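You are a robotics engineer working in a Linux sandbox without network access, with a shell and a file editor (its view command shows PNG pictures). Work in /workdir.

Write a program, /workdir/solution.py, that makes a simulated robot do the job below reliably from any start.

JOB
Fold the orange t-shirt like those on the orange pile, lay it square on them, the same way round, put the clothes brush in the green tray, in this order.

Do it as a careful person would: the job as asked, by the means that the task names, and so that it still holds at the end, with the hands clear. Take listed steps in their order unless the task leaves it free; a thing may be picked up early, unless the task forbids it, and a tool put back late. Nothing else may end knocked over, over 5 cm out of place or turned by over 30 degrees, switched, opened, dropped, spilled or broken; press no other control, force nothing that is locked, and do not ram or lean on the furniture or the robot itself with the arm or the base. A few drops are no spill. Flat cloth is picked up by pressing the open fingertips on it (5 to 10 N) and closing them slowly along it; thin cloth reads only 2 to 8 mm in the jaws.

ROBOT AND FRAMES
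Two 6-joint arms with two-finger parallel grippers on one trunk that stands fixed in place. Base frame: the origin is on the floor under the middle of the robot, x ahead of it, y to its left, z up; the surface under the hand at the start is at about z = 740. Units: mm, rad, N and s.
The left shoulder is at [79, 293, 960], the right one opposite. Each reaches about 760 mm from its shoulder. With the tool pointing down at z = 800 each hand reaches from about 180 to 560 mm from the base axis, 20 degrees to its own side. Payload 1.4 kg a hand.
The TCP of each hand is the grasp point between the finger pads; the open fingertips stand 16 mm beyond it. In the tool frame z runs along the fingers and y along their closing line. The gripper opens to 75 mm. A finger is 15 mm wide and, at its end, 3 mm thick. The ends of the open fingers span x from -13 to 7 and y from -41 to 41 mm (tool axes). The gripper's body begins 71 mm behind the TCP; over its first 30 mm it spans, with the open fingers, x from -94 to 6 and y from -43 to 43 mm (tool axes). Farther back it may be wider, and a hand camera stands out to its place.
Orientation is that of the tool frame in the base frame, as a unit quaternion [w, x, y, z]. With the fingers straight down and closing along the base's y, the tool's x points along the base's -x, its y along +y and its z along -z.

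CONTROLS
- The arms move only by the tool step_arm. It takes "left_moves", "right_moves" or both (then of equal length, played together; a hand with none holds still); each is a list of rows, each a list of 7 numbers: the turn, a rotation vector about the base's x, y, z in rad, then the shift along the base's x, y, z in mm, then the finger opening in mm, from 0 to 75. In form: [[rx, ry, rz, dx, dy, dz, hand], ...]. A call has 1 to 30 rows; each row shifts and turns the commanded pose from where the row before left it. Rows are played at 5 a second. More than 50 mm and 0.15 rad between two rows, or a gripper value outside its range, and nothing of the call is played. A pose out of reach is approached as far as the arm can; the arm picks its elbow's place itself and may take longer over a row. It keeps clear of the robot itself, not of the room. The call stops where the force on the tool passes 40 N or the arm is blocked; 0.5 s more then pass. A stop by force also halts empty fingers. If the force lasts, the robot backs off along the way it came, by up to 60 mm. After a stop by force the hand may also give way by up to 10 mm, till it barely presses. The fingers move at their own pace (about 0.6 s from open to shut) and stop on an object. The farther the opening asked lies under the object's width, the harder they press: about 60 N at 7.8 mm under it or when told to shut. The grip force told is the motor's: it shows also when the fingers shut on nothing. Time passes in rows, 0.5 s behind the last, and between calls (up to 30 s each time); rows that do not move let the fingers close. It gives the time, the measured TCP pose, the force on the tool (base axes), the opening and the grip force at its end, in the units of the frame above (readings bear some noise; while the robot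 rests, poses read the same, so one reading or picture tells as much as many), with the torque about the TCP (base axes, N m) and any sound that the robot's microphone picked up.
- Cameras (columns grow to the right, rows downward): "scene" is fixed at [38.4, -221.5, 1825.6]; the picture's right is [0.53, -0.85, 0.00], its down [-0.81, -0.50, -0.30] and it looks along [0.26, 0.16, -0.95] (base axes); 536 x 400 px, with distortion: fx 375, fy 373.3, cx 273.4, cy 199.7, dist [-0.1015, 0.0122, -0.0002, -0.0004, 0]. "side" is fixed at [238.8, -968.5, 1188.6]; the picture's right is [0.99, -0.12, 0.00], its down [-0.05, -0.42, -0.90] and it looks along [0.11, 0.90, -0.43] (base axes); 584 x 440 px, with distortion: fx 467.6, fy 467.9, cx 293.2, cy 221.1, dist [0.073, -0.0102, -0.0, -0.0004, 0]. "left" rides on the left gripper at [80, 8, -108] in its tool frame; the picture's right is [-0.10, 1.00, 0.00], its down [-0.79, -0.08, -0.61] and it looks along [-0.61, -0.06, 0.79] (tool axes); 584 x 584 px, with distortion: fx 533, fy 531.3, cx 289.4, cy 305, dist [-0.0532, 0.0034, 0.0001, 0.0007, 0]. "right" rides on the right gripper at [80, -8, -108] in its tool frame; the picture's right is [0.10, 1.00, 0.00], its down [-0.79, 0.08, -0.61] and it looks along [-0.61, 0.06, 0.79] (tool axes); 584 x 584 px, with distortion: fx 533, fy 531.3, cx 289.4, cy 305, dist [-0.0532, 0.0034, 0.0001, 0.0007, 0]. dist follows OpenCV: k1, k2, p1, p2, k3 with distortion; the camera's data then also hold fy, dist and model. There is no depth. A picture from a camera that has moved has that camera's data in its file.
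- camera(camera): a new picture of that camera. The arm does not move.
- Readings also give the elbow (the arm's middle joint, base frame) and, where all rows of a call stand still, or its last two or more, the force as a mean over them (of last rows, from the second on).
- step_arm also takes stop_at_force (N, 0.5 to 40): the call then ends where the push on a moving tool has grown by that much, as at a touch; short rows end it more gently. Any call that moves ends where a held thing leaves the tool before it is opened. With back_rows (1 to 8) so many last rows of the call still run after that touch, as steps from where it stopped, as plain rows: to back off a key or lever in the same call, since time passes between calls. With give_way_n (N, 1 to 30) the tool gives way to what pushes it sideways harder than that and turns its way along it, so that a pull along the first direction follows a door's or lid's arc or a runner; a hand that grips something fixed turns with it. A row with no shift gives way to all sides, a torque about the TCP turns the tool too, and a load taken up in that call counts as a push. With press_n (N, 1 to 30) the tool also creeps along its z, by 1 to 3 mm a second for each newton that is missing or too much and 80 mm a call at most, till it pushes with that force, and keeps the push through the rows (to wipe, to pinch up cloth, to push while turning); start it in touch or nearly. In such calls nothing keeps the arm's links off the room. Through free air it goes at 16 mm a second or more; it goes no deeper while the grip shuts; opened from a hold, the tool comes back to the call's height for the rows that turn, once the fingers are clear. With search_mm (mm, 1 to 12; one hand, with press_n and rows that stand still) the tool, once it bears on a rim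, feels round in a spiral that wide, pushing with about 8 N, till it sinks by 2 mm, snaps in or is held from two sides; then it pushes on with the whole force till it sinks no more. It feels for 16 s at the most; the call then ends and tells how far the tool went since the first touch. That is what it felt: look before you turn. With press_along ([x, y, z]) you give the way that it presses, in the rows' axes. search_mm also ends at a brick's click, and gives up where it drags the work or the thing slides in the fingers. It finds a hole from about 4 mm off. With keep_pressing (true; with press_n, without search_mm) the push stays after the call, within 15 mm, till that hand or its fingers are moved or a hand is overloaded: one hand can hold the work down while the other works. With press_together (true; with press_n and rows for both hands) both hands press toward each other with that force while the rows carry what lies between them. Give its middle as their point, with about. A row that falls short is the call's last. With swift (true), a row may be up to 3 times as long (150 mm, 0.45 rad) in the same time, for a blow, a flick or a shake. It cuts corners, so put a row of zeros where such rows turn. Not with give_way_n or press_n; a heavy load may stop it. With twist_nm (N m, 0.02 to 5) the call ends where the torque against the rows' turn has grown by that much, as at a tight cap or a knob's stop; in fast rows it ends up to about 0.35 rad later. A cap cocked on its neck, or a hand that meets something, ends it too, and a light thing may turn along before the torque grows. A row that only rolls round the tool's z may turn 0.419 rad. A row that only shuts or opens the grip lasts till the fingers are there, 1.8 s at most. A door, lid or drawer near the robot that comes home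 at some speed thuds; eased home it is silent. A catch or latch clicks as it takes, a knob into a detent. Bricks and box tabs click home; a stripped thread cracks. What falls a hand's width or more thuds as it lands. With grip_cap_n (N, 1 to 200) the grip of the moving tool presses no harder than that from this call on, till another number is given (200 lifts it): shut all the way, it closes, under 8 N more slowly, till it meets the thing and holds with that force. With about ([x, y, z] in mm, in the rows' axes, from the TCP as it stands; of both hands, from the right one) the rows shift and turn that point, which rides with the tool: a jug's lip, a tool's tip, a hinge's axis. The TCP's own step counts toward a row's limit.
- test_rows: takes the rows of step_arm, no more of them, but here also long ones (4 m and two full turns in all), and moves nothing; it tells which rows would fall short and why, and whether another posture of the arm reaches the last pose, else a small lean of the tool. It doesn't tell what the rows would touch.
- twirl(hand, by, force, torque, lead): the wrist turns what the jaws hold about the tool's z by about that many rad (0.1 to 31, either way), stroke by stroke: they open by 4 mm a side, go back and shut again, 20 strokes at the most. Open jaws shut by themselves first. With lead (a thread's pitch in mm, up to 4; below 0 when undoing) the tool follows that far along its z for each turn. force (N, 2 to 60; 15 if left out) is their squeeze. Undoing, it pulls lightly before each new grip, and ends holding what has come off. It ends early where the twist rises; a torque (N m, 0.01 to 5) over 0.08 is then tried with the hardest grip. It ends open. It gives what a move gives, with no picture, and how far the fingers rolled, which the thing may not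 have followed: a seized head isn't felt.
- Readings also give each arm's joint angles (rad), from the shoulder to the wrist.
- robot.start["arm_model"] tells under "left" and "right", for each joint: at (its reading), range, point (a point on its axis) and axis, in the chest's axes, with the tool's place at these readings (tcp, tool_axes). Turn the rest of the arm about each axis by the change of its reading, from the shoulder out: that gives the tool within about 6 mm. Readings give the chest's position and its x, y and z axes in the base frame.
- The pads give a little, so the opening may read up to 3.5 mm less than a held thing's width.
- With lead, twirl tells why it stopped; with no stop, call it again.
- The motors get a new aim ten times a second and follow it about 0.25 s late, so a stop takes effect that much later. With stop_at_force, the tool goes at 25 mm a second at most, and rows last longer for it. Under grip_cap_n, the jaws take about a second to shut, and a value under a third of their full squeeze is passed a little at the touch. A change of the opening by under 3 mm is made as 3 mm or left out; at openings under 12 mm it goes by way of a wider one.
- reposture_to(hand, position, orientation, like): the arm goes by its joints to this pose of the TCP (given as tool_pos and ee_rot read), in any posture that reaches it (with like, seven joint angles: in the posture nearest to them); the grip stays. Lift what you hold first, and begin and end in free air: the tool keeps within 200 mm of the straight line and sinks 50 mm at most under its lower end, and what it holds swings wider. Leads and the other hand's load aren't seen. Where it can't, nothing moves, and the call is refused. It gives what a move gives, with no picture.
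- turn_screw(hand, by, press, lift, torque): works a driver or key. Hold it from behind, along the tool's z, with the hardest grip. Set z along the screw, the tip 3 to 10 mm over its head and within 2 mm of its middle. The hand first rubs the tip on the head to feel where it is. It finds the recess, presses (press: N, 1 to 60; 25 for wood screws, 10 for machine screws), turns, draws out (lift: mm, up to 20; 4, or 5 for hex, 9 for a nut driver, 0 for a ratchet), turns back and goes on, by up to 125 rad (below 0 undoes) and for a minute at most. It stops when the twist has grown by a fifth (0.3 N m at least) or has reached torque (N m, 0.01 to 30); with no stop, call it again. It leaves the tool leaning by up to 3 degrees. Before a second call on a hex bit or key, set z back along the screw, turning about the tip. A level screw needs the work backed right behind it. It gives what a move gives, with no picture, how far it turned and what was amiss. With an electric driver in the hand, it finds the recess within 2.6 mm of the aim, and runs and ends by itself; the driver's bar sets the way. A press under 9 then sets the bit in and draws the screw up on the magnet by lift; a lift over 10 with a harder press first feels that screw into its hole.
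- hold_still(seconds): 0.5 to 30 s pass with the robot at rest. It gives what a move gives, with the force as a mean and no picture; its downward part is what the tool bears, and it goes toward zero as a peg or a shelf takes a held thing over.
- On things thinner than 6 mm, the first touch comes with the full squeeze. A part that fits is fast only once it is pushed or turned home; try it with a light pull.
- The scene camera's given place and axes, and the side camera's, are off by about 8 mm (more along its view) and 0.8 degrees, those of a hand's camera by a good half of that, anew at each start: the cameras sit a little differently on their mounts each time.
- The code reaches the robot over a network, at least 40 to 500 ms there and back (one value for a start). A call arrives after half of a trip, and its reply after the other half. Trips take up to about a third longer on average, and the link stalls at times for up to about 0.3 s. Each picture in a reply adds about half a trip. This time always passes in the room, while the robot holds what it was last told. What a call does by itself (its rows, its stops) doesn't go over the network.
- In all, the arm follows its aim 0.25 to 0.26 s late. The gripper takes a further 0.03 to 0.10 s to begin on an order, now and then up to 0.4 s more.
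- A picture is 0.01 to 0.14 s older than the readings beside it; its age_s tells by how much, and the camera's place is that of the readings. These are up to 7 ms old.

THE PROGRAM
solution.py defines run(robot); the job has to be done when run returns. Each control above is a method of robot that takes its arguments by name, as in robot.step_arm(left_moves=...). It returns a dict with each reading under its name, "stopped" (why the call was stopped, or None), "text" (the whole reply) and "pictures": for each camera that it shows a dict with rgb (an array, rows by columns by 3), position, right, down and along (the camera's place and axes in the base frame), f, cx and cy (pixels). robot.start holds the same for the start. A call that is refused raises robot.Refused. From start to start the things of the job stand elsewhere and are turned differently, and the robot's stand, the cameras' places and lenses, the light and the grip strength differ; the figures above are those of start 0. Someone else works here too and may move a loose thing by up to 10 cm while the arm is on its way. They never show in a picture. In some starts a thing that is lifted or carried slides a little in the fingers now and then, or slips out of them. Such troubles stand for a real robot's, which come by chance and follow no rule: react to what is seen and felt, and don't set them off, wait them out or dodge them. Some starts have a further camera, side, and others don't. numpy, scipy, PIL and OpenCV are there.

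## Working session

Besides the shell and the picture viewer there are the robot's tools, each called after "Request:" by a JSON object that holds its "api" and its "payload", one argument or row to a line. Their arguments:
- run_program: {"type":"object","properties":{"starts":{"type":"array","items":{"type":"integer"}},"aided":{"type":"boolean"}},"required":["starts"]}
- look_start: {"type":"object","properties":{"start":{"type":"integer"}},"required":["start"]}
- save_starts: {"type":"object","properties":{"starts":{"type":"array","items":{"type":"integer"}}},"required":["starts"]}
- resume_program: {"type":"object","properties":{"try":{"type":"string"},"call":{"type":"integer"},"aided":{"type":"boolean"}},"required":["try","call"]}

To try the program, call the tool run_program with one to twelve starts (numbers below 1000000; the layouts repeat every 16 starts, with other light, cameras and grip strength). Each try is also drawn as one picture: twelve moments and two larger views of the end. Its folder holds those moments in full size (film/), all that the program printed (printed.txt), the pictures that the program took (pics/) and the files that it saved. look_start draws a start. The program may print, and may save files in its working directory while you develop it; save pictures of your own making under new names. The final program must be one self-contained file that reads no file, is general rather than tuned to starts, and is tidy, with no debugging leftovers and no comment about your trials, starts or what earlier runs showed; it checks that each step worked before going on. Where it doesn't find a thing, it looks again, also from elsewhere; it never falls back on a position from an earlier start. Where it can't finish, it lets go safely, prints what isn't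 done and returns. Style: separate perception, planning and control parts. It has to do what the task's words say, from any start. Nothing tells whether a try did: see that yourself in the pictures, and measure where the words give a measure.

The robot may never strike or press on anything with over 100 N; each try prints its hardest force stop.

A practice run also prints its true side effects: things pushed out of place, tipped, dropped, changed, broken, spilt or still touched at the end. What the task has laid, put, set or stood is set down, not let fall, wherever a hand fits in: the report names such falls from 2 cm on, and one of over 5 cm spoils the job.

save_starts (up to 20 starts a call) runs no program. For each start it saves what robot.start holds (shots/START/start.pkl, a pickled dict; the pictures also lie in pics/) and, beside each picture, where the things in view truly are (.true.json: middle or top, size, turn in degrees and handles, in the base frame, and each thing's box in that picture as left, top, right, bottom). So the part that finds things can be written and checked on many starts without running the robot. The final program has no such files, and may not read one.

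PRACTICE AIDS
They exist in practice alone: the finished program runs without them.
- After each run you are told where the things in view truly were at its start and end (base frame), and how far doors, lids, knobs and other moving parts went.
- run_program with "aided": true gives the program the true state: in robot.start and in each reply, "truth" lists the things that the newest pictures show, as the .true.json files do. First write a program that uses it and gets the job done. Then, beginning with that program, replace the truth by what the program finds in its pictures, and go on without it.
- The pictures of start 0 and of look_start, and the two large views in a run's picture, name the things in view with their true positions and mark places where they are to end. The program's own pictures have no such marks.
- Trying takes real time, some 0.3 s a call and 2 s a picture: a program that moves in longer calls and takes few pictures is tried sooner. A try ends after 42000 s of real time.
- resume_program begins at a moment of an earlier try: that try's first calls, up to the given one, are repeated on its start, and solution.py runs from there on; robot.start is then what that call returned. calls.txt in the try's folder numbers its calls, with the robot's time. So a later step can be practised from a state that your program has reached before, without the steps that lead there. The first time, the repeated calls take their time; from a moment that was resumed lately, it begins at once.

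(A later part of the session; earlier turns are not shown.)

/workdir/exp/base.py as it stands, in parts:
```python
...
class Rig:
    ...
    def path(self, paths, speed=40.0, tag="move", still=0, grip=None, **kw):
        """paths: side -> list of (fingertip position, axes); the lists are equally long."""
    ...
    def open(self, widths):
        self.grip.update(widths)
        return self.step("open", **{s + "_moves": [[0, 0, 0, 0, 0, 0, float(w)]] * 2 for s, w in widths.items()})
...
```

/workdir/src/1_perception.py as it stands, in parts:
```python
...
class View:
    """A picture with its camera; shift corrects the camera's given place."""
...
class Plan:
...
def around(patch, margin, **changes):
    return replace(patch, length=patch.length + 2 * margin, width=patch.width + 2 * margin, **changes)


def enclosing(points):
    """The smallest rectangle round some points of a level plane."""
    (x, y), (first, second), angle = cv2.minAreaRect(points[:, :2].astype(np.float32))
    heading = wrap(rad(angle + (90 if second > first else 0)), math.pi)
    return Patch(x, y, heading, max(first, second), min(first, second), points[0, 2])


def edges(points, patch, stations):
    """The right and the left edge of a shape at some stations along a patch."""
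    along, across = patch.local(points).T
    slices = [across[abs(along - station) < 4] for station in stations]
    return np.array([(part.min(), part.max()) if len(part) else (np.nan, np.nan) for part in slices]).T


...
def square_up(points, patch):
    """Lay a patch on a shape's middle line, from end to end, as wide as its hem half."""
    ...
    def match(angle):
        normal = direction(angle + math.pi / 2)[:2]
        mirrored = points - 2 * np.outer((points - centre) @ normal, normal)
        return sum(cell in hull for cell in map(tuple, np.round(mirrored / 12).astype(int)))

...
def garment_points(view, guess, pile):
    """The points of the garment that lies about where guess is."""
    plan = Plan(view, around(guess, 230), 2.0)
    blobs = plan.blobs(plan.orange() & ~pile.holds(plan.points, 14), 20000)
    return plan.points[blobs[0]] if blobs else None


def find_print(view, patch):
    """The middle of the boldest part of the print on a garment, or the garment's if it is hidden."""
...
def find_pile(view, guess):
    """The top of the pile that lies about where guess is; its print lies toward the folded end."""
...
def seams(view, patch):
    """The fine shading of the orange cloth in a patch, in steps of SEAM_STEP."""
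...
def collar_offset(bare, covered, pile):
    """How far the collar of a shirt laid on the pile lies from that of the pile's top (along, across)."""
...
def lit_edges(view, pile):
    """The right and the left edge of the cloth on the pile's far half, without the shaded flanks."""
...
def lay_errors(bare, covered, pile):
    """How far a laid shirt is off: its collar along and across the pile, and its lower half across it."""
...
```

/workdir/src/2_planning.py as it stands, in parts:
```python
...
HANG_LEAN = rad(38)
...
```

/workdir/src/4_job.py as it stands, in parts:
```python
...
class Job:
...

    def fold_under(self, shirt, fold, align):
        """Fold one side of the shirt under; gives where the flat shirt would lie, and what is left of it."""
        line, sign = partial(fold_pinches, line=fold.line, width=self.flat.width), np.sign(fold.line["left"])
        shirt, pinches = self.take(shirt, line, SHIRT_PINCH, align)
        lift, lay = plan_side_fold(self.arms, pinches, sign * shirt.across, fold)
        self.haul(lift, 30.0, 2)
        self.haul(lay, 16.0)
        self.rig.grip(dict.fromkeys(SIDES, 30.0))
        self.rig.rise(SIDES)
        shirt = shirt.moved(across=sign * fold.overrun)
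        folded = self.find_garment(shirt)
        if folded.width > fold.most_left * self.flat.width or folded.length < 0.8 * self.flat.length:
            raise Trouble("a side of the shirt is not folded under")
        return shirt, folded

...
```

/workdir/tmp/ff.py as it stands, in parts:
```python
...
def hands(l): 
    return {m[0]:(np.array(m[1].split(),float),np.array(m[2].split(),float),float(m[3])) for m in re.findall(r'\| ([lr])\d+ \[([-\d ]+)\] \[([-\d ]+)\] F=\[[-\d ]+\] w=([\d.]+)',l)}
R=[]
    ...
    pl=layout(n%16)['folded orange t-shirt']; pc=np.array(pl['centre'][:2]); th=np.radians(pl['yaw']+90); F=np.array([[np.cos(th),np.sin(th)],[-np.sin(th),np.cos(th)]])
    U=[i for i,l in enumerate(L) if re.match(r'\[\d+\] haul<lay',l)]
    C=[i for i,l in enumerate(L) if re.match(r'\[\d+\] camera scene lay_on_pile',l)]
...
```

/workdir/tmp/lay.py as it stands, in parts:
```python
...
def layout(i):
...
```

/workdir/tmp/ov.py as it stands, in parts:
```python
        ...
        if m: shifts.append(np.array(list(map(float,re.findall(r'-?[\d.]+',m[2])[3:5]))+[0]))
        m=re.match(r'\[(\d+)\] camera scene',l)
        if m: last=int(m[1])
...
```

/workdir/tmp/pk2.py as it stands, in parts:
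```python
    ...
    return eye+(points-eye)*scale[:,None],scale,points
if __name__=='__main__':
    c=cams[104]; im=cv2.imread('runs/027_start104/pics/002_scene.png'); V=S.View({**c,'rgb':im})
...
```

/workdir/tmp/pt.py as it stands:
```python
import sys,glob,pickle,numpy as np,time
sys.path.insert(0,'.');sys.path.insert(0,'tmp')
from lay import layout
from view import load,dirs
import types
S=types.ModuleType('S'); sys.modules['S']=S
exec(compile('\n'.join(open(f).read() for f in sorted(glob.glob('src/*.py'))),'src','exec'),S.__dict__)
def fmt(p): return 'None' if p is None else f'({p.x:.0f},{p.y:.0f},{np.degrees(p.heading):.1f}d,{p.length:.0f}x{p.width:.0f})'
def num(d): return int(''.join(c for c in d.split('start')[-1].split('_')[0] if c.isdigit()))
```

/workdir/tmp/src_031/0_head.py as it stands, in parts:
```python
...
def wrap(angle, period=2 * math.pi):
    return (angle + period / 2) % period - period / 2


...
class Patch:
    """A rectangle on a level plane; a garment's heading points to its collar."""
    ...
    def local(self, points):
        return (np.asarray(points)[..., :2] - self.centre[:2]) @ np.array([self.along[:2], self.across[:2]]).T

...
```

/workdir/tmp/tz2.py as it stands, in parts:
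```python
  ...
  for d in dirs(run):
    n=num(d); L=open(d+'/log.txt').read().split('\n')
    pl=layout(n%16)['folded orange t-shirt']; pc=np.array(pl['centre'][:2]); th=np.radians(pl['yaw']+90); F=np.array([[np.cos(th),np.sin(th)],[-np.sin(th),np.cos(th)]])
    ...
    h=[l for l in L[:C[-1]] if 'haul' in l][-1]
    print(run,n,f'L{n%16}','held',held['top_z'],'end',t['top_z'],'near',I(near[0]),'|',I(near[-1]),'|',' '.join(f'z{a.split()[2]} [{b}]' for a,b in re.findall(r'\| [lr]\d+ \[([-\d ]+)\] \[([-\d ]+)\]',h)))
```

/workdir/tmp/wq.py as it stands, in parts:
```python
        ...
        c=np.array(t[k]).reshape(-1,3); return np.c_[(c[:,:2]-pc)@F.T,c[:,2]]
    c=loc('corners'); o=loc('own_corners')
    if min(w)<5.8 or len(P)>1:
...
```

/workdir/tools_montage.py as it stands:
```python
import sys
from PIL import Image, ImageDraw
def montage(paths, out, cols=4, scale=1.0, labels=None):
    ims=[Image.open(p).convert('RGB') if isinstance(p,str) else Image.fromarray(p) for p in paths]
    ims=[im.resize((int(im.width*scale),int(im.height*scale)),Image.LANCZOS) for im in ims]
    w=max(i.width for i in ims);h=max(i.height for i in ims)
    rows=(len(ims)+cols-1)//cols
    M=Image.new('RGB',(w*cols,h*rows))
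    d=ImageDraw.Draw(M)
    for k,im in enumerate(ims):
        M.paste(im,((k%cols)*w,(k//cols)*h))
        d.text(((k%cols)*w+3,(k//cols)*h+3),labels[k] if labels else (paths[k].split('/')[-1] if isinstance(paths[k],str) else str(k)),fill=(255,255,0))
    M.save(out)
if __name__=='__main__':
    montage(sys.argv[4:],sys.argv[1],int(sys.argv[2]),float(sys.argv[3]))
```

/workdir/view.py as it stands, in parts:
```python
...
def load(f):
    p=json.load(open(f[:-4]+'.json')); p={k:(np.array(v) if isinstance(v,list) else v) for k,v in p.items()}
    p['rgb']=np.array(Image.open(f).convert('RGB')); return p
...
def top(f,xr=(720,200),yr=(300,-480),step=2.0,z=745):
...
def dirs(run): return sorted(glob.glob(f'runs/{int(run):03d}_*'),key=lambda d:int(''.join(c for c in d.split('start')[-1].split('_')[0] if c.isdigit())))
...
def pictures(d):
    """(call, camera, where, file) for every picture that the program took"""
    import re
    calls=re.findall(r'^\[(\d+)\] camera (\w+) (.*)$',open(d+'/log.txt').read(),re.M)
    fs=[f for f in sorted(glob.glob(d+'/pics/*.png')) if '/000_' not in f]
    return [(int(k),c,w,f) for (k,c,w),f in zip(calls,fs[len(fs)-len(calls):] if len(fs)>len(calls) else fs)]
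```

View /workdir/tmp/a.png

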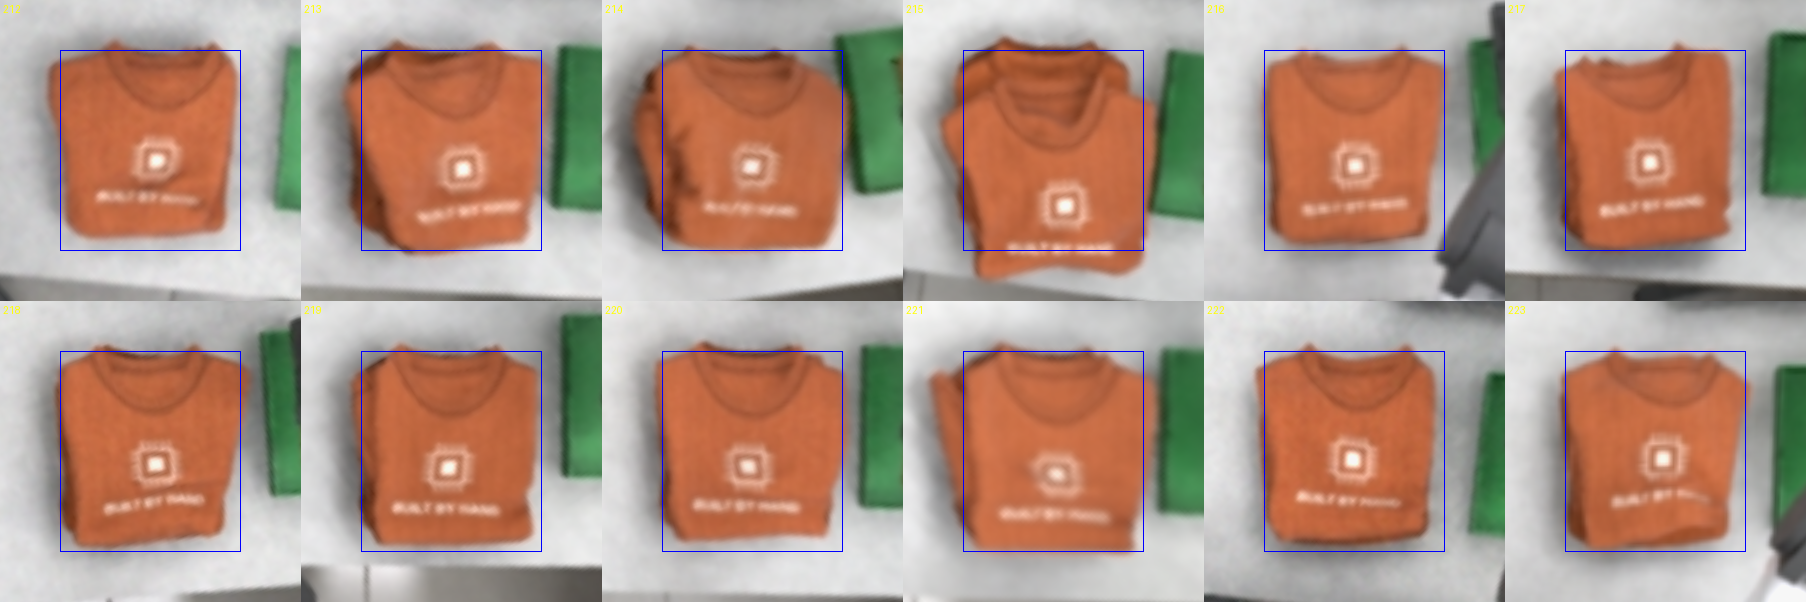

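```bash
cd /workdir; cat > tmp/seq.py <<'EOF'
"""seq.py RUN:starts : top-down scene pictures of the shirt phase (no log needed)"""
import sys,glob
sys.path.insert(0,'tmp')
from pt import *
from view import top
from tools_montage import montage
run,_,only=sys.argv[1].partition(':'); ims=[];lab=[]; K=int(sys.argv[2]) if sys.argv[2:] else 8
for d in dirs(run):
    n=num(d)
    if str(n) not in only.split(','): continue
    x,y,_=layout(n%16)['orange shop t-shirt']['centre']; pl=layout(n%16)['folded orange t-shirt']; pile=S.Patch(*pl['centre'][:2],np.radians(pl['yaw']+90),199,180,781.0)
    fs=sorted(glob.glob(d+'/pics/*scene.png'))
    pts=[S.garment_points(S.View(load(f)),S.Patch(x,y,0,300,300),S.around(pile,30)) for f in fs]
    print(n,[(f[-13:-10],0 if p is None else len(p)*4//1000) for f,p in zip(fs,pts)])
EOF
python3 tmp/seq.py 033:213,214,215,221; for n in 214 215 221; do echo $n; awk '{printf "%s:%s%s ", $1,$2,substr($4,1,1)} END{print ""}' runs/033_start$n/calls.txt; done
```

```text
213 [('000', 109), ('002', 129), ('004', 129), ('005', 129), ('017', 94), ('027', 127), ('046', 96), ('059', 87), ('060', 87), ('063', 55), ('075', 59), ('077', 26), ('085', 59), ('086', 59), ('088', 38), ('097', 0), ('101', 0), ('104', 0), ('108', 0), ('110', 0), ('124', 0), ('126', 0), ('134', 0), ('142', 0), ('143', 0)]
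214 [('000', 124), ('002', 124), ('004', 124), ('005', 124), ('018', 86), ('028', 124), ('047', 98), ('061', 82), ('062', 82), ('064', 47), ('080', 58), ('082', 25), ('090', 60), ('091', 60), ('093', 30), ('103', 0), ('106', 0), ('109', 0), ('113', 0), ('114', 0), ('128', 0), ('129', 0), ('137', 0), ('145', 0), ('146', 0)]
215 [('000', 108), ('002', 130), ('003', 130), ('004', 130), ('015', 92), ('025', 128), ('045', 104), ('057', 82), ('058', 82), ('061', 57), ('083', 59), ('085', 27), ('093', 60), ('094', 60), ('096', 43), ('110', 0), ('113', 0), ('117', 0), ('119', 0), ('132', 0), ('133', 0), ('141', 0), ('149', 0), ('150', 0)]
221 [('000', 108), ('002', 129), ('004', 129), ('006', 129), ('018', 91), ('028', 128), ('048', 99), ('062', 86), ('063', 86), ('066', 57), ('079', 59), ('081', 25), ('089', 61), ('091', 61), ('093', 43), ('102', 0), ('107', 0), ('109', 0), ('125', 0), ('127', 0), ('137', 0), ('151', 0), ('153', 0), ('161', 0), ('169', 0), ('170', 0)]
214
1:3.5s 2:3.6c 3:6.2s 4:6.4c 5:6.8c 6:10.0s 7:12.1s 8:13.4s 9:14.7s 10:16.3s 11:18.0s 12:18.2c 13:19.5s 14:24.0s 15:24.1c 16:25.4s 17:27.4s 18:28.7s 19:35.4s 20:36.9s 21:38.2s 22:43.0s 23:43.2c 24:48.5s 25:50.5s 26:51.8s 27:52.0c 28:53.4s 29:58.3s 30:64.0s 31:66.0s 32:67.3s 33:67.5c 34:69.0s 35:73.9s 36:79.2s 37:79.4c 38:80.4s 39:84.5s 40:86.4s 41:87.5s 42:91.5s 43:95.8s 44:101.7s 45:103.0s 46:107.8s 47:108.0c 48:108.3c 49:113.8s 50:114.0c 51:115.0s 52:121.2s 53:123.5s 54:124.6s 55:125.5s 56:135.9s 57:137.0s 58:140.3s 59:144.6s 60:145.9s 61:147.2s 62:152.1s 63:152.3c 64:158.1s 65:158.3c 66:159.5s 67:161.6s 68:162.9s 69:168.4s 70:169.7s 71:174.6s 72:174.7c 73:175.0c 74:181.7s 75:181.8c 76:182.8s 77:186.3s 78:195.9s 79:197.1s 80:200.9s 81:206.2s 82:211.9s 83:212.1c 84:217.5s 85:223.1s 86:223.3c 87:228.6s 88:234.2s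 89:234.4c 90:235.8s 91:237.5s 92:242.2s 93:242.3c 94:242.6c 95:245.6s 96:245.8c 97:247.0s 98:249.0s 99:251.7s 100:257.4s 101:259.4s 102:261.5s 103:262.8s 104:264.0s 105:265.3s 106:269.0s 107:269.2c 108:269.5c 109:273.8s 110:273.9c 111:275.1s 112:277.1s 113:279.9s 114:285.6s 115:285.8c 116:286.1c 117:288.2s 118:290.3s 119:291.6s 120:292.9s 121:294.1s 122:297.8s 123:298.0c 124:298.3c 
215
1:3.4s 2:3.5c 3:3.9c 4:4.2c 5:6.7s 6:8.7s 7:9.9s 8:11.1s 9:12.7s 10:12.8c 11:14.2s 12:18.4s 13:18.5c 14:19.6s 15:21.6s 16:22.8s 17:29.4s 18:30.8s 19:32.0s 20:36.8s 21:36.9c 22:43.6s 23:45.6s 24:46.8s 25:48.0s 26:48.1c 27:49.4s 28:54.2s 29:59.7s 30:61.7s 31:62.9s 32:63.0c 33:64.3s 34:69.2s 35:74.4s 36:74.5c 37:75.4s 38:84.2s 39:85.7s 40:89.0s 41:93.2s 42:94.4s 43:95.6s 44:101.6s 45:101.8c 46:102.0c 47:108.5s 48:108.6c 49:109.5s 50:114.9s 51:117.1s 52:118.1s 53:118.9s 54:124.9s 55:127.2s 56:128.1s 57:129.0s 58:138.2s 59:139.2s 60:142.4s 61:146.8s 62:148.8s 63:150.0s 64:156.1s 65:156.1c 66:163.1s 67:163.2c 68:164.3s 69:166.3s 70:167.5s 71:173.5s 72:174.8s 73:179.6s 74:179.7c 75:179.9c 76:186.4s 77:186.5c 78:187.4s 79:197.8s 80:200.1s 81:201.1s 82:201.9s 83:211.1s 84:212.1s 85:215.6s 86:220.7s 87:226.1s 88:226.2c 89:231.3s 90:236.8s 91:236.8c 92:238.1s 93:239.8s 94:244.3s 95:244.4c 96:246.7s 97:246.8c 98:250.9s 99:251.0c 100:252.1s 101:254.1s 102:256.7s 103:262.2s 104:264.3s 105:266.3s 106:267.5s 107:268.7s 108:272.3s 109:272.4c 110:272.6c 111:276.8s 112:276.9c 113:277.9s 114:279.8s 115:282.6s 116:288.2s 117:288.3c 118:288.5c 119:290.8s 120:292.8s 121:293.9s 122:295.1s 123:296.4s 124:298.8s 125:298.8c 126:299.0c 
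221
1:3.4s 2:3.5c 3:6.1s 4:6.2c 5:8.7s 6:8.8c 7:11.4s 8:13.4s 9:14.7s 10:15.9s 11:17.5s 12:19.1s 13:19.2c 14:20.6s 15:24.8s 16:24.9c 17:25.9s 18:27.9s 19:29.1s 20:35.9s 21:36.9s 22:38.1s 23:43.0s 24:43.1c 25:49.9s 26:51.9s 27:53.1s 28:54.5s 29:54.6c 30:56.0s 31:60.9s 32:66.5s 33:68.5s 34:69.8s 35:69.9c 36:71.2s 37:76.1s 38:81.4s 39:81.5c 40:82.4s 41:86.6s 42:88.5s 43:89.5s 44:92.8s 45:97.0s 46:98.3s 47:99.5s 48:105.5s 49:105.7c 50:105.9c 51:112.5s 52:112.6c 53:113.5s 54:118.1s 55:120.0s 56:121.0s 57:124.2s 58:128.4s 59:129.7s 60:130.9s 61:137.0s 62:137.1c 63:144.2s 64:144.3c 65:145.4s 66:147.4s 67:148.7s 68:154.3s 69:155.6s 70:160.4s 71:160.5c 72:162.9s 73:163.0c 74:169.3s 75:169.5c 76:170.5s 77:179.9s 78:180.9s 79:184.7s 80:189.8s 81:195.4s 82:195.5c 83:201.4s 84:203.1s 85:207.7s 86:207.8c 87:211.3s 88:211.4c 89:216.4s 90:216.5c 91:217.7s 92:219.7s 93:222.5s 94:229.2s 95:230.0s 96:232.0s 97:234.1s 98:235.3s 99:236.9s 100:238.2s 101:241.9s 102:242.0c 103:244.4s 104:244.5c 105:248.2s 106:248.4c 107:249.5s 108:251.5s 109:255.3s 110:256.8s 111:258.0s 112:261.6s 113:261.7c 114:265.3s 115:265.4c 116:266.5s 117:268.4s 118:271.2s 119:274.5s 120:276.5s 121:278.6s 122:279.8s 123:281.0s 124:282.2s 125:285.9s 126:286.0c 127:288.4s 128:288.5c 129:292.2s 130:292.4c 131:293.5s 132:295.5s 133:298.3s 134:304.0s 135:304.1c 136:304.3c 137:306.7s 138:308.7s 139:309.9s 140:311.1s 141:312.4s 142:314.8s 143:314.9c 144:315.2c 
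```

```bash
cd /workdir && cat > tmp/sq.py <<'EOF'
"""sq.py RUN  start:pic,pic,... ...: rectified scene pictures; pics after '/' are drawn round the pile"""
import sys,glob
sys.path.insert(0,'tmp')
from pt import *
from view import top
from tools_montage import montage
import os
ims=[];lab=[]
for a in sys.argv[2:]:
    n,_,ps=a.partition(':'); n=int(n); d=f'runs/{sys.argv[1]}_start{n}'; A,_,B=ps.partition('/')
    x,y,_=layout(n%16)['orange shop t-shirt']['centre']; px,py,_=layout(n%16)['folded orange t-shirt']['centre']
    for p in filter(None,A.split(',')): ims.append(top(f'{d}/pics/{int(p):03d}_scene.png',(x+240,x-240),(y+220,y-260),1.85)); lab.append(f'{n} {p}')
    for p in filter(None,B.split(',')): ims.append(top(f'{d}/pics/{int(p):03d}_scene.png',(px+160,px-160),(py+160,py-160),1.85*320/480,797)); lab.append(f'{n} {p}')
montage(ims,'tmp/a.png',int(os.environ.get('C',7)),1,lab)
EOF
python3 tmp/sq.py 033 214:61,80,90/103,106,109,113 215:57,83,93/93,110,113,117 221:62,79,89/89,102,107,109 213:59,75,85/97,101,104,108
```

```text
(no output)
```

View /workdir/tmp/a.png

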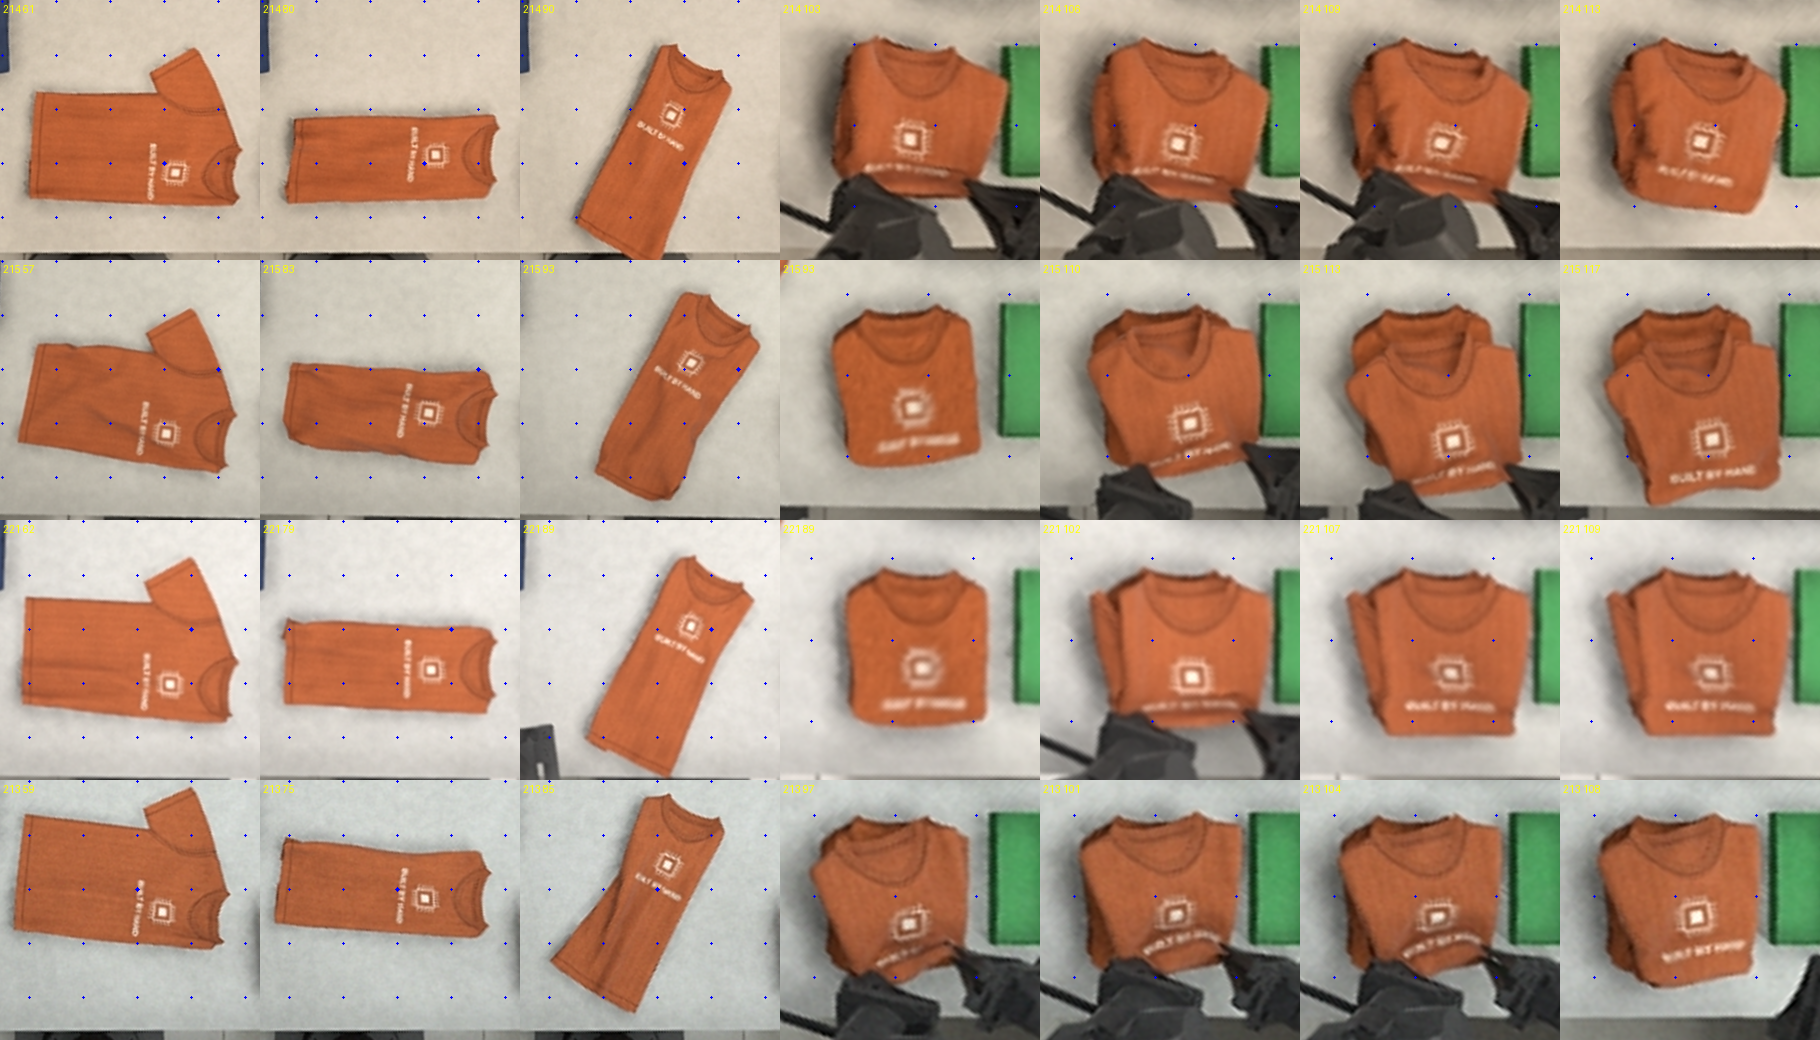

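```bash
cd /workdir && cat > tmp/rp.py <<'EOF'
"""replay lay_errors: rp.py RUN start:bare/cov,cov"""
import sys
sys.path.insert(0,'tmp')
from pt import *
import cv2
from tools_montage import montage
ims=[];lab=[]
for a in sys.argv[2:]:
    n,_,ps=a.partition(':'); n=int(n); d=f'runs/{sys.argv[1]}_start{n}'; A,_,B=ps.partition('/')
    V=lambda p:S.View(load(f'{d}/pics/{int(p):03d}_scene.png'))
    pl=layout(n%16)['folded orange t-shirt']; g=S.Patch(*pl['centre'][:2],np.radians(pl['yaw']+90),199,180,778.0)
    b0,b1=A.split(','); pile=S.find_pile(V(b0),g); bare=V(b1)
    for p in B.split(','):
        cov=V(p)
        print(n,p,fmt(pile),'collar',S.collar_offset(bare,cov,pile),'edges',S.lit_edges(bare,pile),S.lit_edges(cov,S.replace(pile,z=pile.z+S.PACKET/3)),'err',S.lay_errors(bare,cov,pile))
        r=S.around(pile,45)
        for v,z in ((bare,pile.z),(cov,pile.z+31)):
            s=S.seams(v,S.replace(r,z=z))[::-1,::-1]; ims.append(cv2.resize(np.dstack([np.clip(128+s*1500,0,255).astype(np.uint8)]*3),None,fx=1.6,fy=1.6)); lab.append(f'{n} {p}')
montage(ims,'tmp/a.png',6,1,lab)
EOF
python3 tmp/rp.py 033 214:91,93/103,106,109 215:94,96/110,113 221:91,93/102 213:86,88/97,101,104
```

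```text
214 103 (501,-288,-7.4d,184x161) collar [ 3.  22.5] edges [-78.  93.] [-97.5  90. ] err [  3.   22.5 -16.5]
214 106 (501,-288,-7.4d,184x161) collar [-3.  6.] edges [-78.  93.] [-99.  93.] err [ -3.   6. -18.]
214 109 (501,-288,-7.4d,184x161) collar [-4.5 -1.5] edges [-78.  93.] [-100.5   90. ] err [ -4.5  -1.5 -18. ]
215 110 (380,-186,7.3d,187x165) collar [21.   7.5] edges [-82.5  93. ] [-106.5  100.5] err [ 21.    7.5 -21. ]
215 113 (380,-186,7.3d,187x165) collar [1.5 7.5] edges [-82.5  93. ] [-105.  105.] err [  1.5   7.5 -18. ]
221 102 (386,-245,1.2d,188x165) collar [-10.5   3. ] edges [-82.5  93. ] [-106.5  112.5] err [-10.5   3.   -7.5]
213 97 (399,-316,3.1d,185x163) collar [-12.  24.] edges [-79.5  93. ] [-81. 111.] err [-12.  24.   0.]
213 101 (399,-316,3.1d,185x163) collar [1.5 3. ] edges [-79.5  93. ] [-100.5  100.5] err [  1.5   3.  -16.5]
213 104 (399,-316,3.1d,185x163) collar [-1.5  0. ] edges [-79.5  93. ] [-99. 102.] err [ -1.5   0.  -10.5]
```

View /workdir/tmp/a.png

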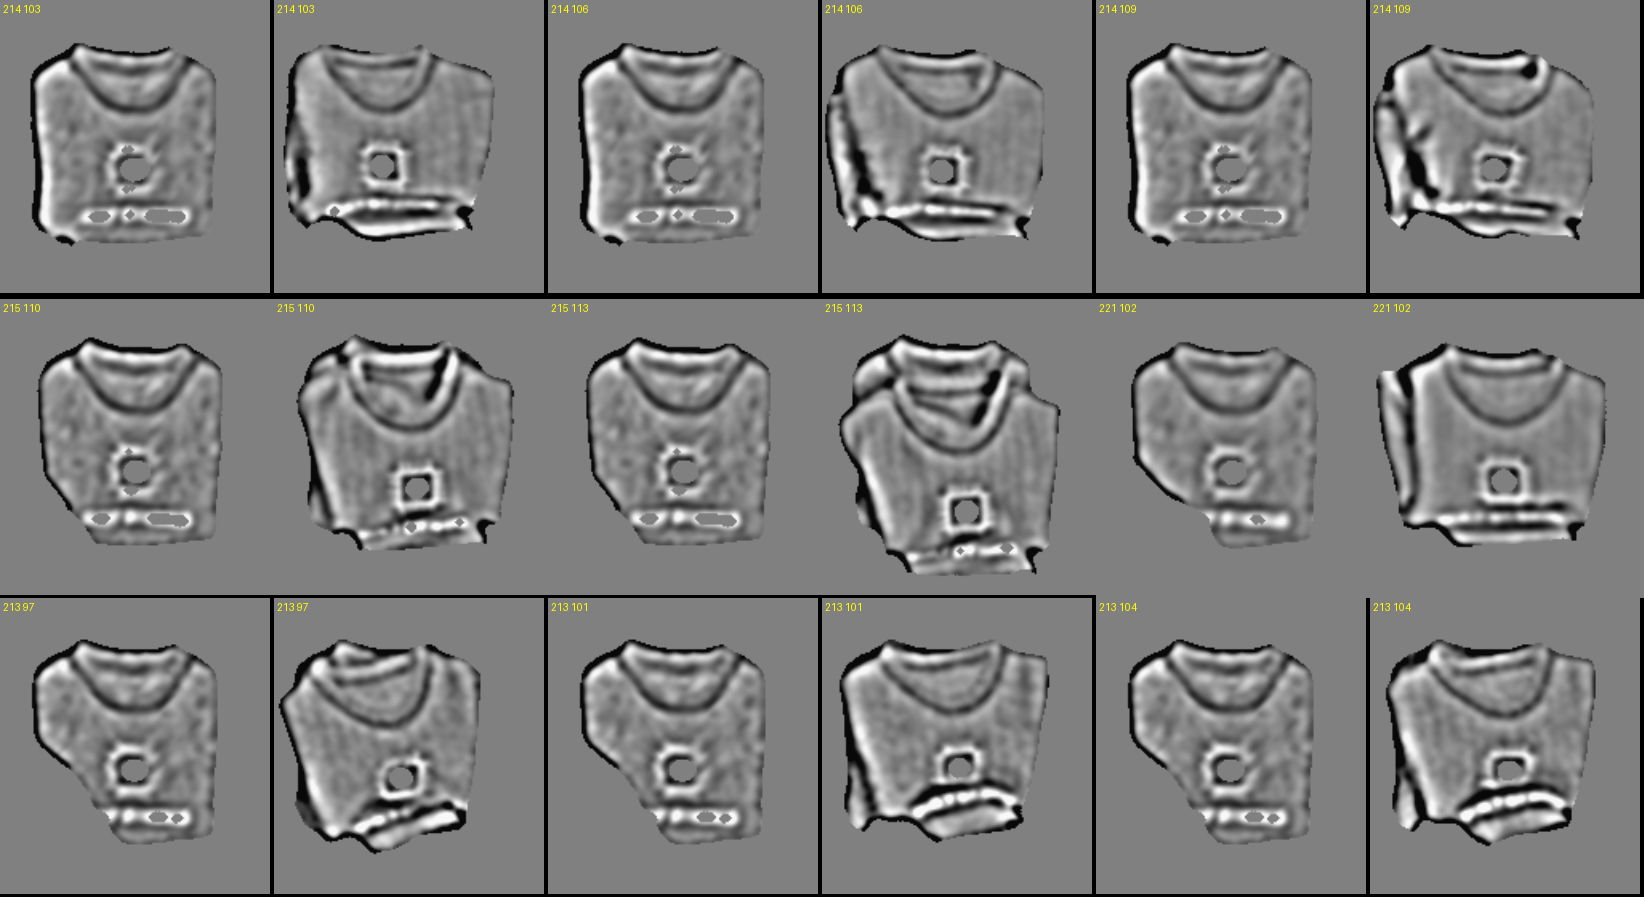

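```bash
cd /workdir
cat > tmp/db.py <<'EOF'
"""db.py RUNS: index the scene pictures of each try (strip before/after slide, bare pile, lays, final) -> tmp/db.pkl"""
import sys,glob,pickle,os,re,ast
sys.path.insert(0,'tmp')
from pt import *
from multiprocessing import Pool
def one(d):
    n=num(d); x,y,_=layout(n%16)['orange shop t-shirt']['centre']; pl=layout(n%16)['folded orange t-shirt']
    true=S.Patch(*pl['centre'][:2],np.radians(pl['yaw']+90),199,180,778.0)
    calls=[l.split() for l in open(d+'/calls.txt') if l[0].isdigit()]
    cams=[(int(c[0]),float(c[1])) for c in calls if c[3]=='camera']
    fs=[f for f in sorted(glob.glob(d+'/pics/*.png')) if '/000_' not in f]
    if len(fs)!=len(cams): return None
    P=[(k,t,f) for (k,t),f in zip(cams,fs) if f.endswith('scene.png')]
    info=[]
    for k,t,f in P:
        p=S.garment_points(S.View(load(f)),S.Patch(x,y,0,300,300),S.around(true,30))
        info.append(None if p is None else (len(p)*4,S.enclosing(p),p))
    strips=[i for i,q in enumerate(info) if q and 50000<q[0]<68000 and q[1].length>350 and q[1].width<215]
    cross=[i for i in strips if abs(info[i][1].heading)>1.0]; long=[i for i in strips if abs(info[i][1].heading)<0.8]
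    if not cross or not long: return None
    a=max(cross,key=lambda i:info[i][0]); b=long[0]
    last=max(i for i,q in enumerate(info) if q)
    lays=[]
    for i in range(last+1,len(P)):
        if i>last+1 and (P[i][0]-P[i-1][0] not in (3,4,5) or not 9.5<P[i][1]-P[i-1][1]<14): break
        lays.append(i)
    piles=[(i,S.find_pile(S.View(load(P[i][2])),true)) for i in range(b+1,last+1)]
    piles=[(i,p) for i,p in piles if p is not None and p.length>165 and p.width>150]
    if not piles or not lays: return None
    truth={}
    if os.path.exists(d+'/log.txt'):
        L=open(d+'/log.txt').read().split('\n')
        for i,l in enumerate(L):
            m=re.match(r'\[(\d+)\] camera scene',l)
            if m and L[i+1].startswith('{'): truth[int(m[1])]=ast.literal_eval(L[i+1])
    def strip(i,h): return S.square_up(info[i][2],S.replace(info[i][1],heading=info[i][1].heading+(np.pi if abs(S.wrap(info[i][1].heading-h))>np.pi/2 else 0)))
    return dict(d=d,n=n,run=d[5:8],true=true,pile=piles[0][1],clear=P[piles[0][0]][2],bare=P[last][2],before=(P[a][2],strip(a,-np.pi/2)),after=(P[b][2],strip(b,0)),
                lays=[(P[i][2],truth.get(P[i][0])) for i in lays],later=[P[i][2] for i in range(lays[-1]+1,len(P))])
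if __name__=='__main__':
    old=pickle.load(open('tmp/db.pkl','rb')) if os.path.exists('tmp/db.pkl') else {}
    D=[d for r in sys.argv[1:] for d in dirs(r)]
    with Pool(6) as p: R=p.map(one,D)
    for d,r in zip(D,R):
        if r: old[d]=r
        else: print('none',d)
    pickle.dump(old,open('tmp/db.pkl','wb')); print(len(old))
EOF
nproc; time python3 tmp/db.py 029 030 031 032 033
cat > tmp/wd.py <<'EOF'
import sys,pickle
sys.path.insert(0,'tmp')
from pt import *
DB=pickle.load(open('tmp/db.pkl','rb')); R=[]
def I(a): return ','.join(f'{x:.0f}' for x in np.ravel(a))
for d,r in DB.items():
    if sys.argv[1:] and r['run'] not in sys.argv[1:]: continue
    row=[]
    for f,g in (r['before'],r['after']):
        v=S.View(load(f)); pts=S.garment_points(v,g,r['pile']); a,b=S.edges(pts,g,np.array([-.46,0,.36])*g.length)
        row+=[*(b-a),g.local(S.find_print(v,g))[1]-(a[2]+b[2]+a[1]+b[1])/4]
    pile=r['pile']; e0=S.lit_edges(S.View(load(r['clear'])),pile)
    W=[np.ptp(S.lit_edges(S.View(load(f)),S.replace(pile,z=pile.z+10)))-np.ptp(e0) for f,_ in r['lays']]
    R.append(row+[W[0],W[-1],len(W)]); print(r['run'],r['n'],f"L{r['n']%16}",'before',I(row[:4]),'after',I(row[4:]),'lays',I(W))
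R=np.array(R); print(np.nanmean(R,0).round(1)); print(np.nanstd(R,0).round(1)); ok=np.isfinite(R).all(1); print(np.corrcoef(R[ok].T)[8].round(2))
EOF
python3 tmp/wd.py
```

```text
2
none runs/029_start131
none runs/031_start179
58
029 104 L8 before 148,150,164,-4 after 150,152,166,-2 lays 12
029 107 L11 before 144,146,152,-7 after 160,142,150,-4 lays -3,-4
029 108 L12 before 150,158,164,-4 after 172,154,162,-4 lays 12,11
029 115 L3 before 144,144,142,-4 after 172,140,146,1 lays -3
029 117 L5 before 154,152,156,-3 after 154,148,158,-2 lays 12
029 118 L6 before 162,162,158,8 after 160,158,160,6 lays 31,32,32
029 119 L7 before 148,146,146,-9 after 154,142,148,-6 lays 18,2,4
029 121 L9 before 150,146,154,-4 after 170,146,150,-2 lays 6
029 135 L7 before 146,144,148,-6 after 154,148,152,-6 lays 0,4,18
029 147 L3 before 150,150,152,-1 after 156,134,156,4 lays -6
029 151 L7 before 146,144,150,-10 after 160,144,152,-8 lays -0,12
030 115 L3 before 144,154,156,-9 after 170,154,158,-10 lays 2,9,6
030 123 L11 before 152,148,148,-7 after 162,138,150,-3 lays 6
030 131 L3 before 144,142,146,-3 after 162,144,146,-1 lays 0
030 133 L5 before 152,154,160,-7 after 174,148,164,-4 lays 12,12
030 134 L6 before 168,164,164,11 after 176,158,166,12 lays 27,26,22
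030 136 L8 before 146,150,162,-5 after 150,148,166,-3 lays 1
030 137 L9 before 152,142,144,8 after 158,144,142,9 lays 2,-2
030 147 L3 before 146,144,150,5 after 158,140,146,4 lays 15
030 163 L3 before 144,144,150,2 after 160,140,154,6 lays 14,15
030 167 L7 before 160,148,150,-4 after 164,146,148,-5 lays 21,21
030 179 L3 before 144,146,150,6 after 166,148,148,2 lays -7,3
030 195 L3 before 152,148,148,-5 after 160,146,150,-4 lays -2
031 115 L3 before 156,152,154,5 after 190,154,156,3 lays 0
031 126 L14 before 154,150,152,-5 after 162,138,154,-1 lays 20,12
031 132 L4 before 150,150,154,-6 after 180,136,156,-2 lays 33,33
031 133 L5 before 152,152,160,-4 after 160,148,162,-1 lays 13
031 134 L6 before 156,146,146,6 after 166,142,144,6 lays -8
031 135 L7 before 148,144,146,-6 after 164,144,148,-6 lays 12
031 137 L9 before 148,150,146,4 after 166,148,146,3 lays -14
031 149 L5 before 154,150,162,-5 after 144,146,158,-5 lays 26,38,31
031 163 L3 before 150,152,152,-5 after 162,146,152,-0 lays 6
031 167 L7 before 140,144,154,-8 after 144,142,154,-6 lays 18,30
031 195 L3 before 150,144,146,2 after 164,138,150,5 lays 18,8
032 200 L8 before 156,152,164,-1 after 162,148,164,0 lays 7
032 201 L9 before 154,150,150,10 after 158,148,150,7 lays 16,5,4
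032 202 L10 before 146,142,148,-9 after 156,144,148,-4 lays -1
032 203 L11 before 148,152,158,-0 after 180,146,156,5 lays -6
032 204 L12 before 150,150,154,0 after 170,140,154,2 lays 22,16
032 205 L13 before 150,156,166,1 after 156,148,166,3 lays 26
032 206 L14 before 122,210,120,-19 after 158,140,158,0 lays 18,-6
032 207 L15 before 154,156,160,-2 after 158,146,162,-1 lays 9,10
032 208 L0 before 148,152,158,-3 after 150,146,156,-1 lays 9
032 209 L1 before 152,144,152,-9 after 164,142,154,-6 lays 0
032 210 L2 before 148,146,150,-9 after 150,144,150,-7 lays 3
032 211 L3 before 142,148,154,-7 after 158,142,156,-6 lays 11
033 212 L4 before 140,142,154,-13 after 170,138,156,-7 lays 6,14,8
033 213 L5 before 156,148,156,-9 after 182,142,158,-8 lays 19,29,28
033 214 L6 before 154,154,150,5 after 172,154,152,4 lays 16,21,20
033 215 L7 before 142,158,170,3 after 140,158,172,8 lays 28,33
033 216 L8 before 146,144,154,-5 after 148,144,158,-3 lays 6,4
033 217 L9 before 150,150,152,6 after 164,150,148,4 lays 6
033 218 L10 before 146,152,166,-7 after 152,148,170,-5 lays 14,14
033 219 L11 before 164,160,154,4 after 164,152,154,5 lays 10
033 220 L12 before 166,154,158,-0 after 180,144,164,7 lays 17
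033 221 L13 before 154,156,158,-3 after 168,154,158,-1 lays 41,47
033 222 L14 before 160,148,152,-4 after 164,142,154,1 lays 10,8
033 223 L15 before 152,156,150,-2 after 158,144,152,-1 lays 14
[150.1 150.7 153.3  -2.5 162.2 145.7 155.   -0.5  10.3  10.3   1.7]
[ 7.   9.4  7.6  5.9  9.8  5.4  6.7  4.9 11.1 11.7  0.7]
[ 0.23  0.33  0.31  0.05 -0.05  0.21  0.44  0.13  1.    0.86  0.42]
real	0m48.152s
user	1m19.940s
sys	0m7.423s
```

```bash
cd /workdir
cat > tmp/hc.py <<'EOF'
"""true hem and cuff corners: before slide, after slide, first lay"""
import sys,pickle,re,ast
sys.path.insert(0,'tmp')
from pt import *
DB=pickle.load(open('tmp/db.pkl','rb')); R=[]
def I(a): return ','.join(f'{x:4.0f}' for x in np.ravel(a))
for d,r in DB.items():
    if r['lays'][0][1] is None or (sys.argv[1:] and r['run'] not in sys.argv[1:]): continue
    L=open(d+'/log.txt').read().split('\n'); T=[]
    for i,l in enumerate(L):
        if re.match(r'\[\d+\] camera scene find_garment<(fold_under|slide)',l) and L[i+1].startswith('{'): T.append((l,ast.literal_eval(L[i+1])))
    b=[t for l,t in T if 'fold_under' in l][-1]; a=[t for l,t in T if 'slide' in l][-1]; row=[]
    for t,g in ((b,r['before'][1]),(a,r['after'][1])):
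        c=np.array(t['corners']); g=S.replace(g,x=c[:,0].mean(),y=c[:,1].mean()); row+=list(g.local(np.array(t['own_corners']))[:,1])
    t=r['lays'][0][1]; row+=list(r['true'].local(np.array(t['own_corners']))[:,1])
    pile=r['pile']; e=S.lit_edges(S.View(load(r['lays'][0][0])),S.replace(pile,z=pile.z+10))-S.lit_edges(S.View(load(r['clear'])),pile)
    h=[l for l in L if 'haul<lay' in l][0]; w=[float(x) for x in re.findall(r'w=([\d.]+)',h)]; p=np.array([x.split() for x in re.findall(r'\| [lr]\d+ \[([-\d ]+)\]',h)],float)
    row+=[e[1],e[0],r['true'].local(np.array(t['neck']))[1],*w,np.linalg.norm(p[0]-p[1])/2]
    R.append(row); print(r['run'],r['n'],f"L{r['n']%16:<2}",I(row[:4]),'|',I(row[4:8]),'|',I(row[8:12]),'| LR',I(row[12:14]),'neck',I(row[14]),row[15:17],I(row[17]))
R=np.array(R); print(I(R.mean(0))); print(I(R.std(0))); W=R[:,12]-R[:,13]
for nm,y in (('W',W),('hemL',R[:,8]),('hemR',R[:,9]),('L',R[:,12]),('R',R[:,13])): print(nm,I(100*np.array([np.corrcoef(R[:,j],y)[0,1] for j in range(R.shape[1])])))
EOF
python3 tmp/hc.py
```

```text
029 104 L8    23,  -7,  57, -38 |   22, -10,  53, -40 |   44, -39,  20, -22 | LR   18,   6 neck   11 [6.6, 7.2]   53
029 107 L11    8, -19,  41, -55 |   26, -20,  34, -56 |   40, -38,  39, -54 | LR   -6,  -3 neck   -7 [6.6, 7.4]   52
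029 108 L12   31, -15,  45, -46 |   40, -21,  46, -43 |   19, -30,  16, -27 | LR    0, -12 neck   -1 [6.8, 6.5]   47
029 115 L3     1, -22,  26, -54 |   30, -28,  37, -46 |  416, 370, 285, 210 | LR    3,   6 neck  197 [7.2, 6.8]   54
029 117 L5    47, -21,  49, -45 |   47, -18,  53, -40 |   25, -21,  29, -23 | LR    9,  -3 neck   18 [7.0, 6.7]   56
029 118 L6    13, -46,  42, -48 |   12, -51,  45, -48 |   54, -44,  31,  -4 | LR   30,  -1 neck   27 [7.0, 4.8]   62
029 119 L7    17, -16,  58, -53 |   19, -20,  58, -53 |   50, -32,  52, -53 | LR    6, -12 neck  -16 [6.8, 6.5]   62
029 121 L9    16, -24,  49, -16 |   31, -31,  53, -12 |   35, -17,  32, -17 | LR   10,   4 neck   13 [7.0, 7.0]   58
029 135 L7    17, -31,  61, -54 |   18, -31,  65, -48 |   48, -58,  55, -50 | LR  -15, -15 neck   -9 [6.6, 6.2]   62Traceback (most recent call last):
  File "/workdir/tmp/hc.py", line 17, in <module>
    h=[l for l in L if 'haul<lay' in l][0]; w=[float(x) for x in re.findall(r'w=([\d.]+)',h)]; p=np.array([x.split() for x in re.findall(r'\| [lr]\d+ \[([-\d ]+)\]',h)],float)
      ~~~~~~~~~~~~~~~~~~~~~~~~~~~~~~~~~^^^
IndexError: list index out of range
```

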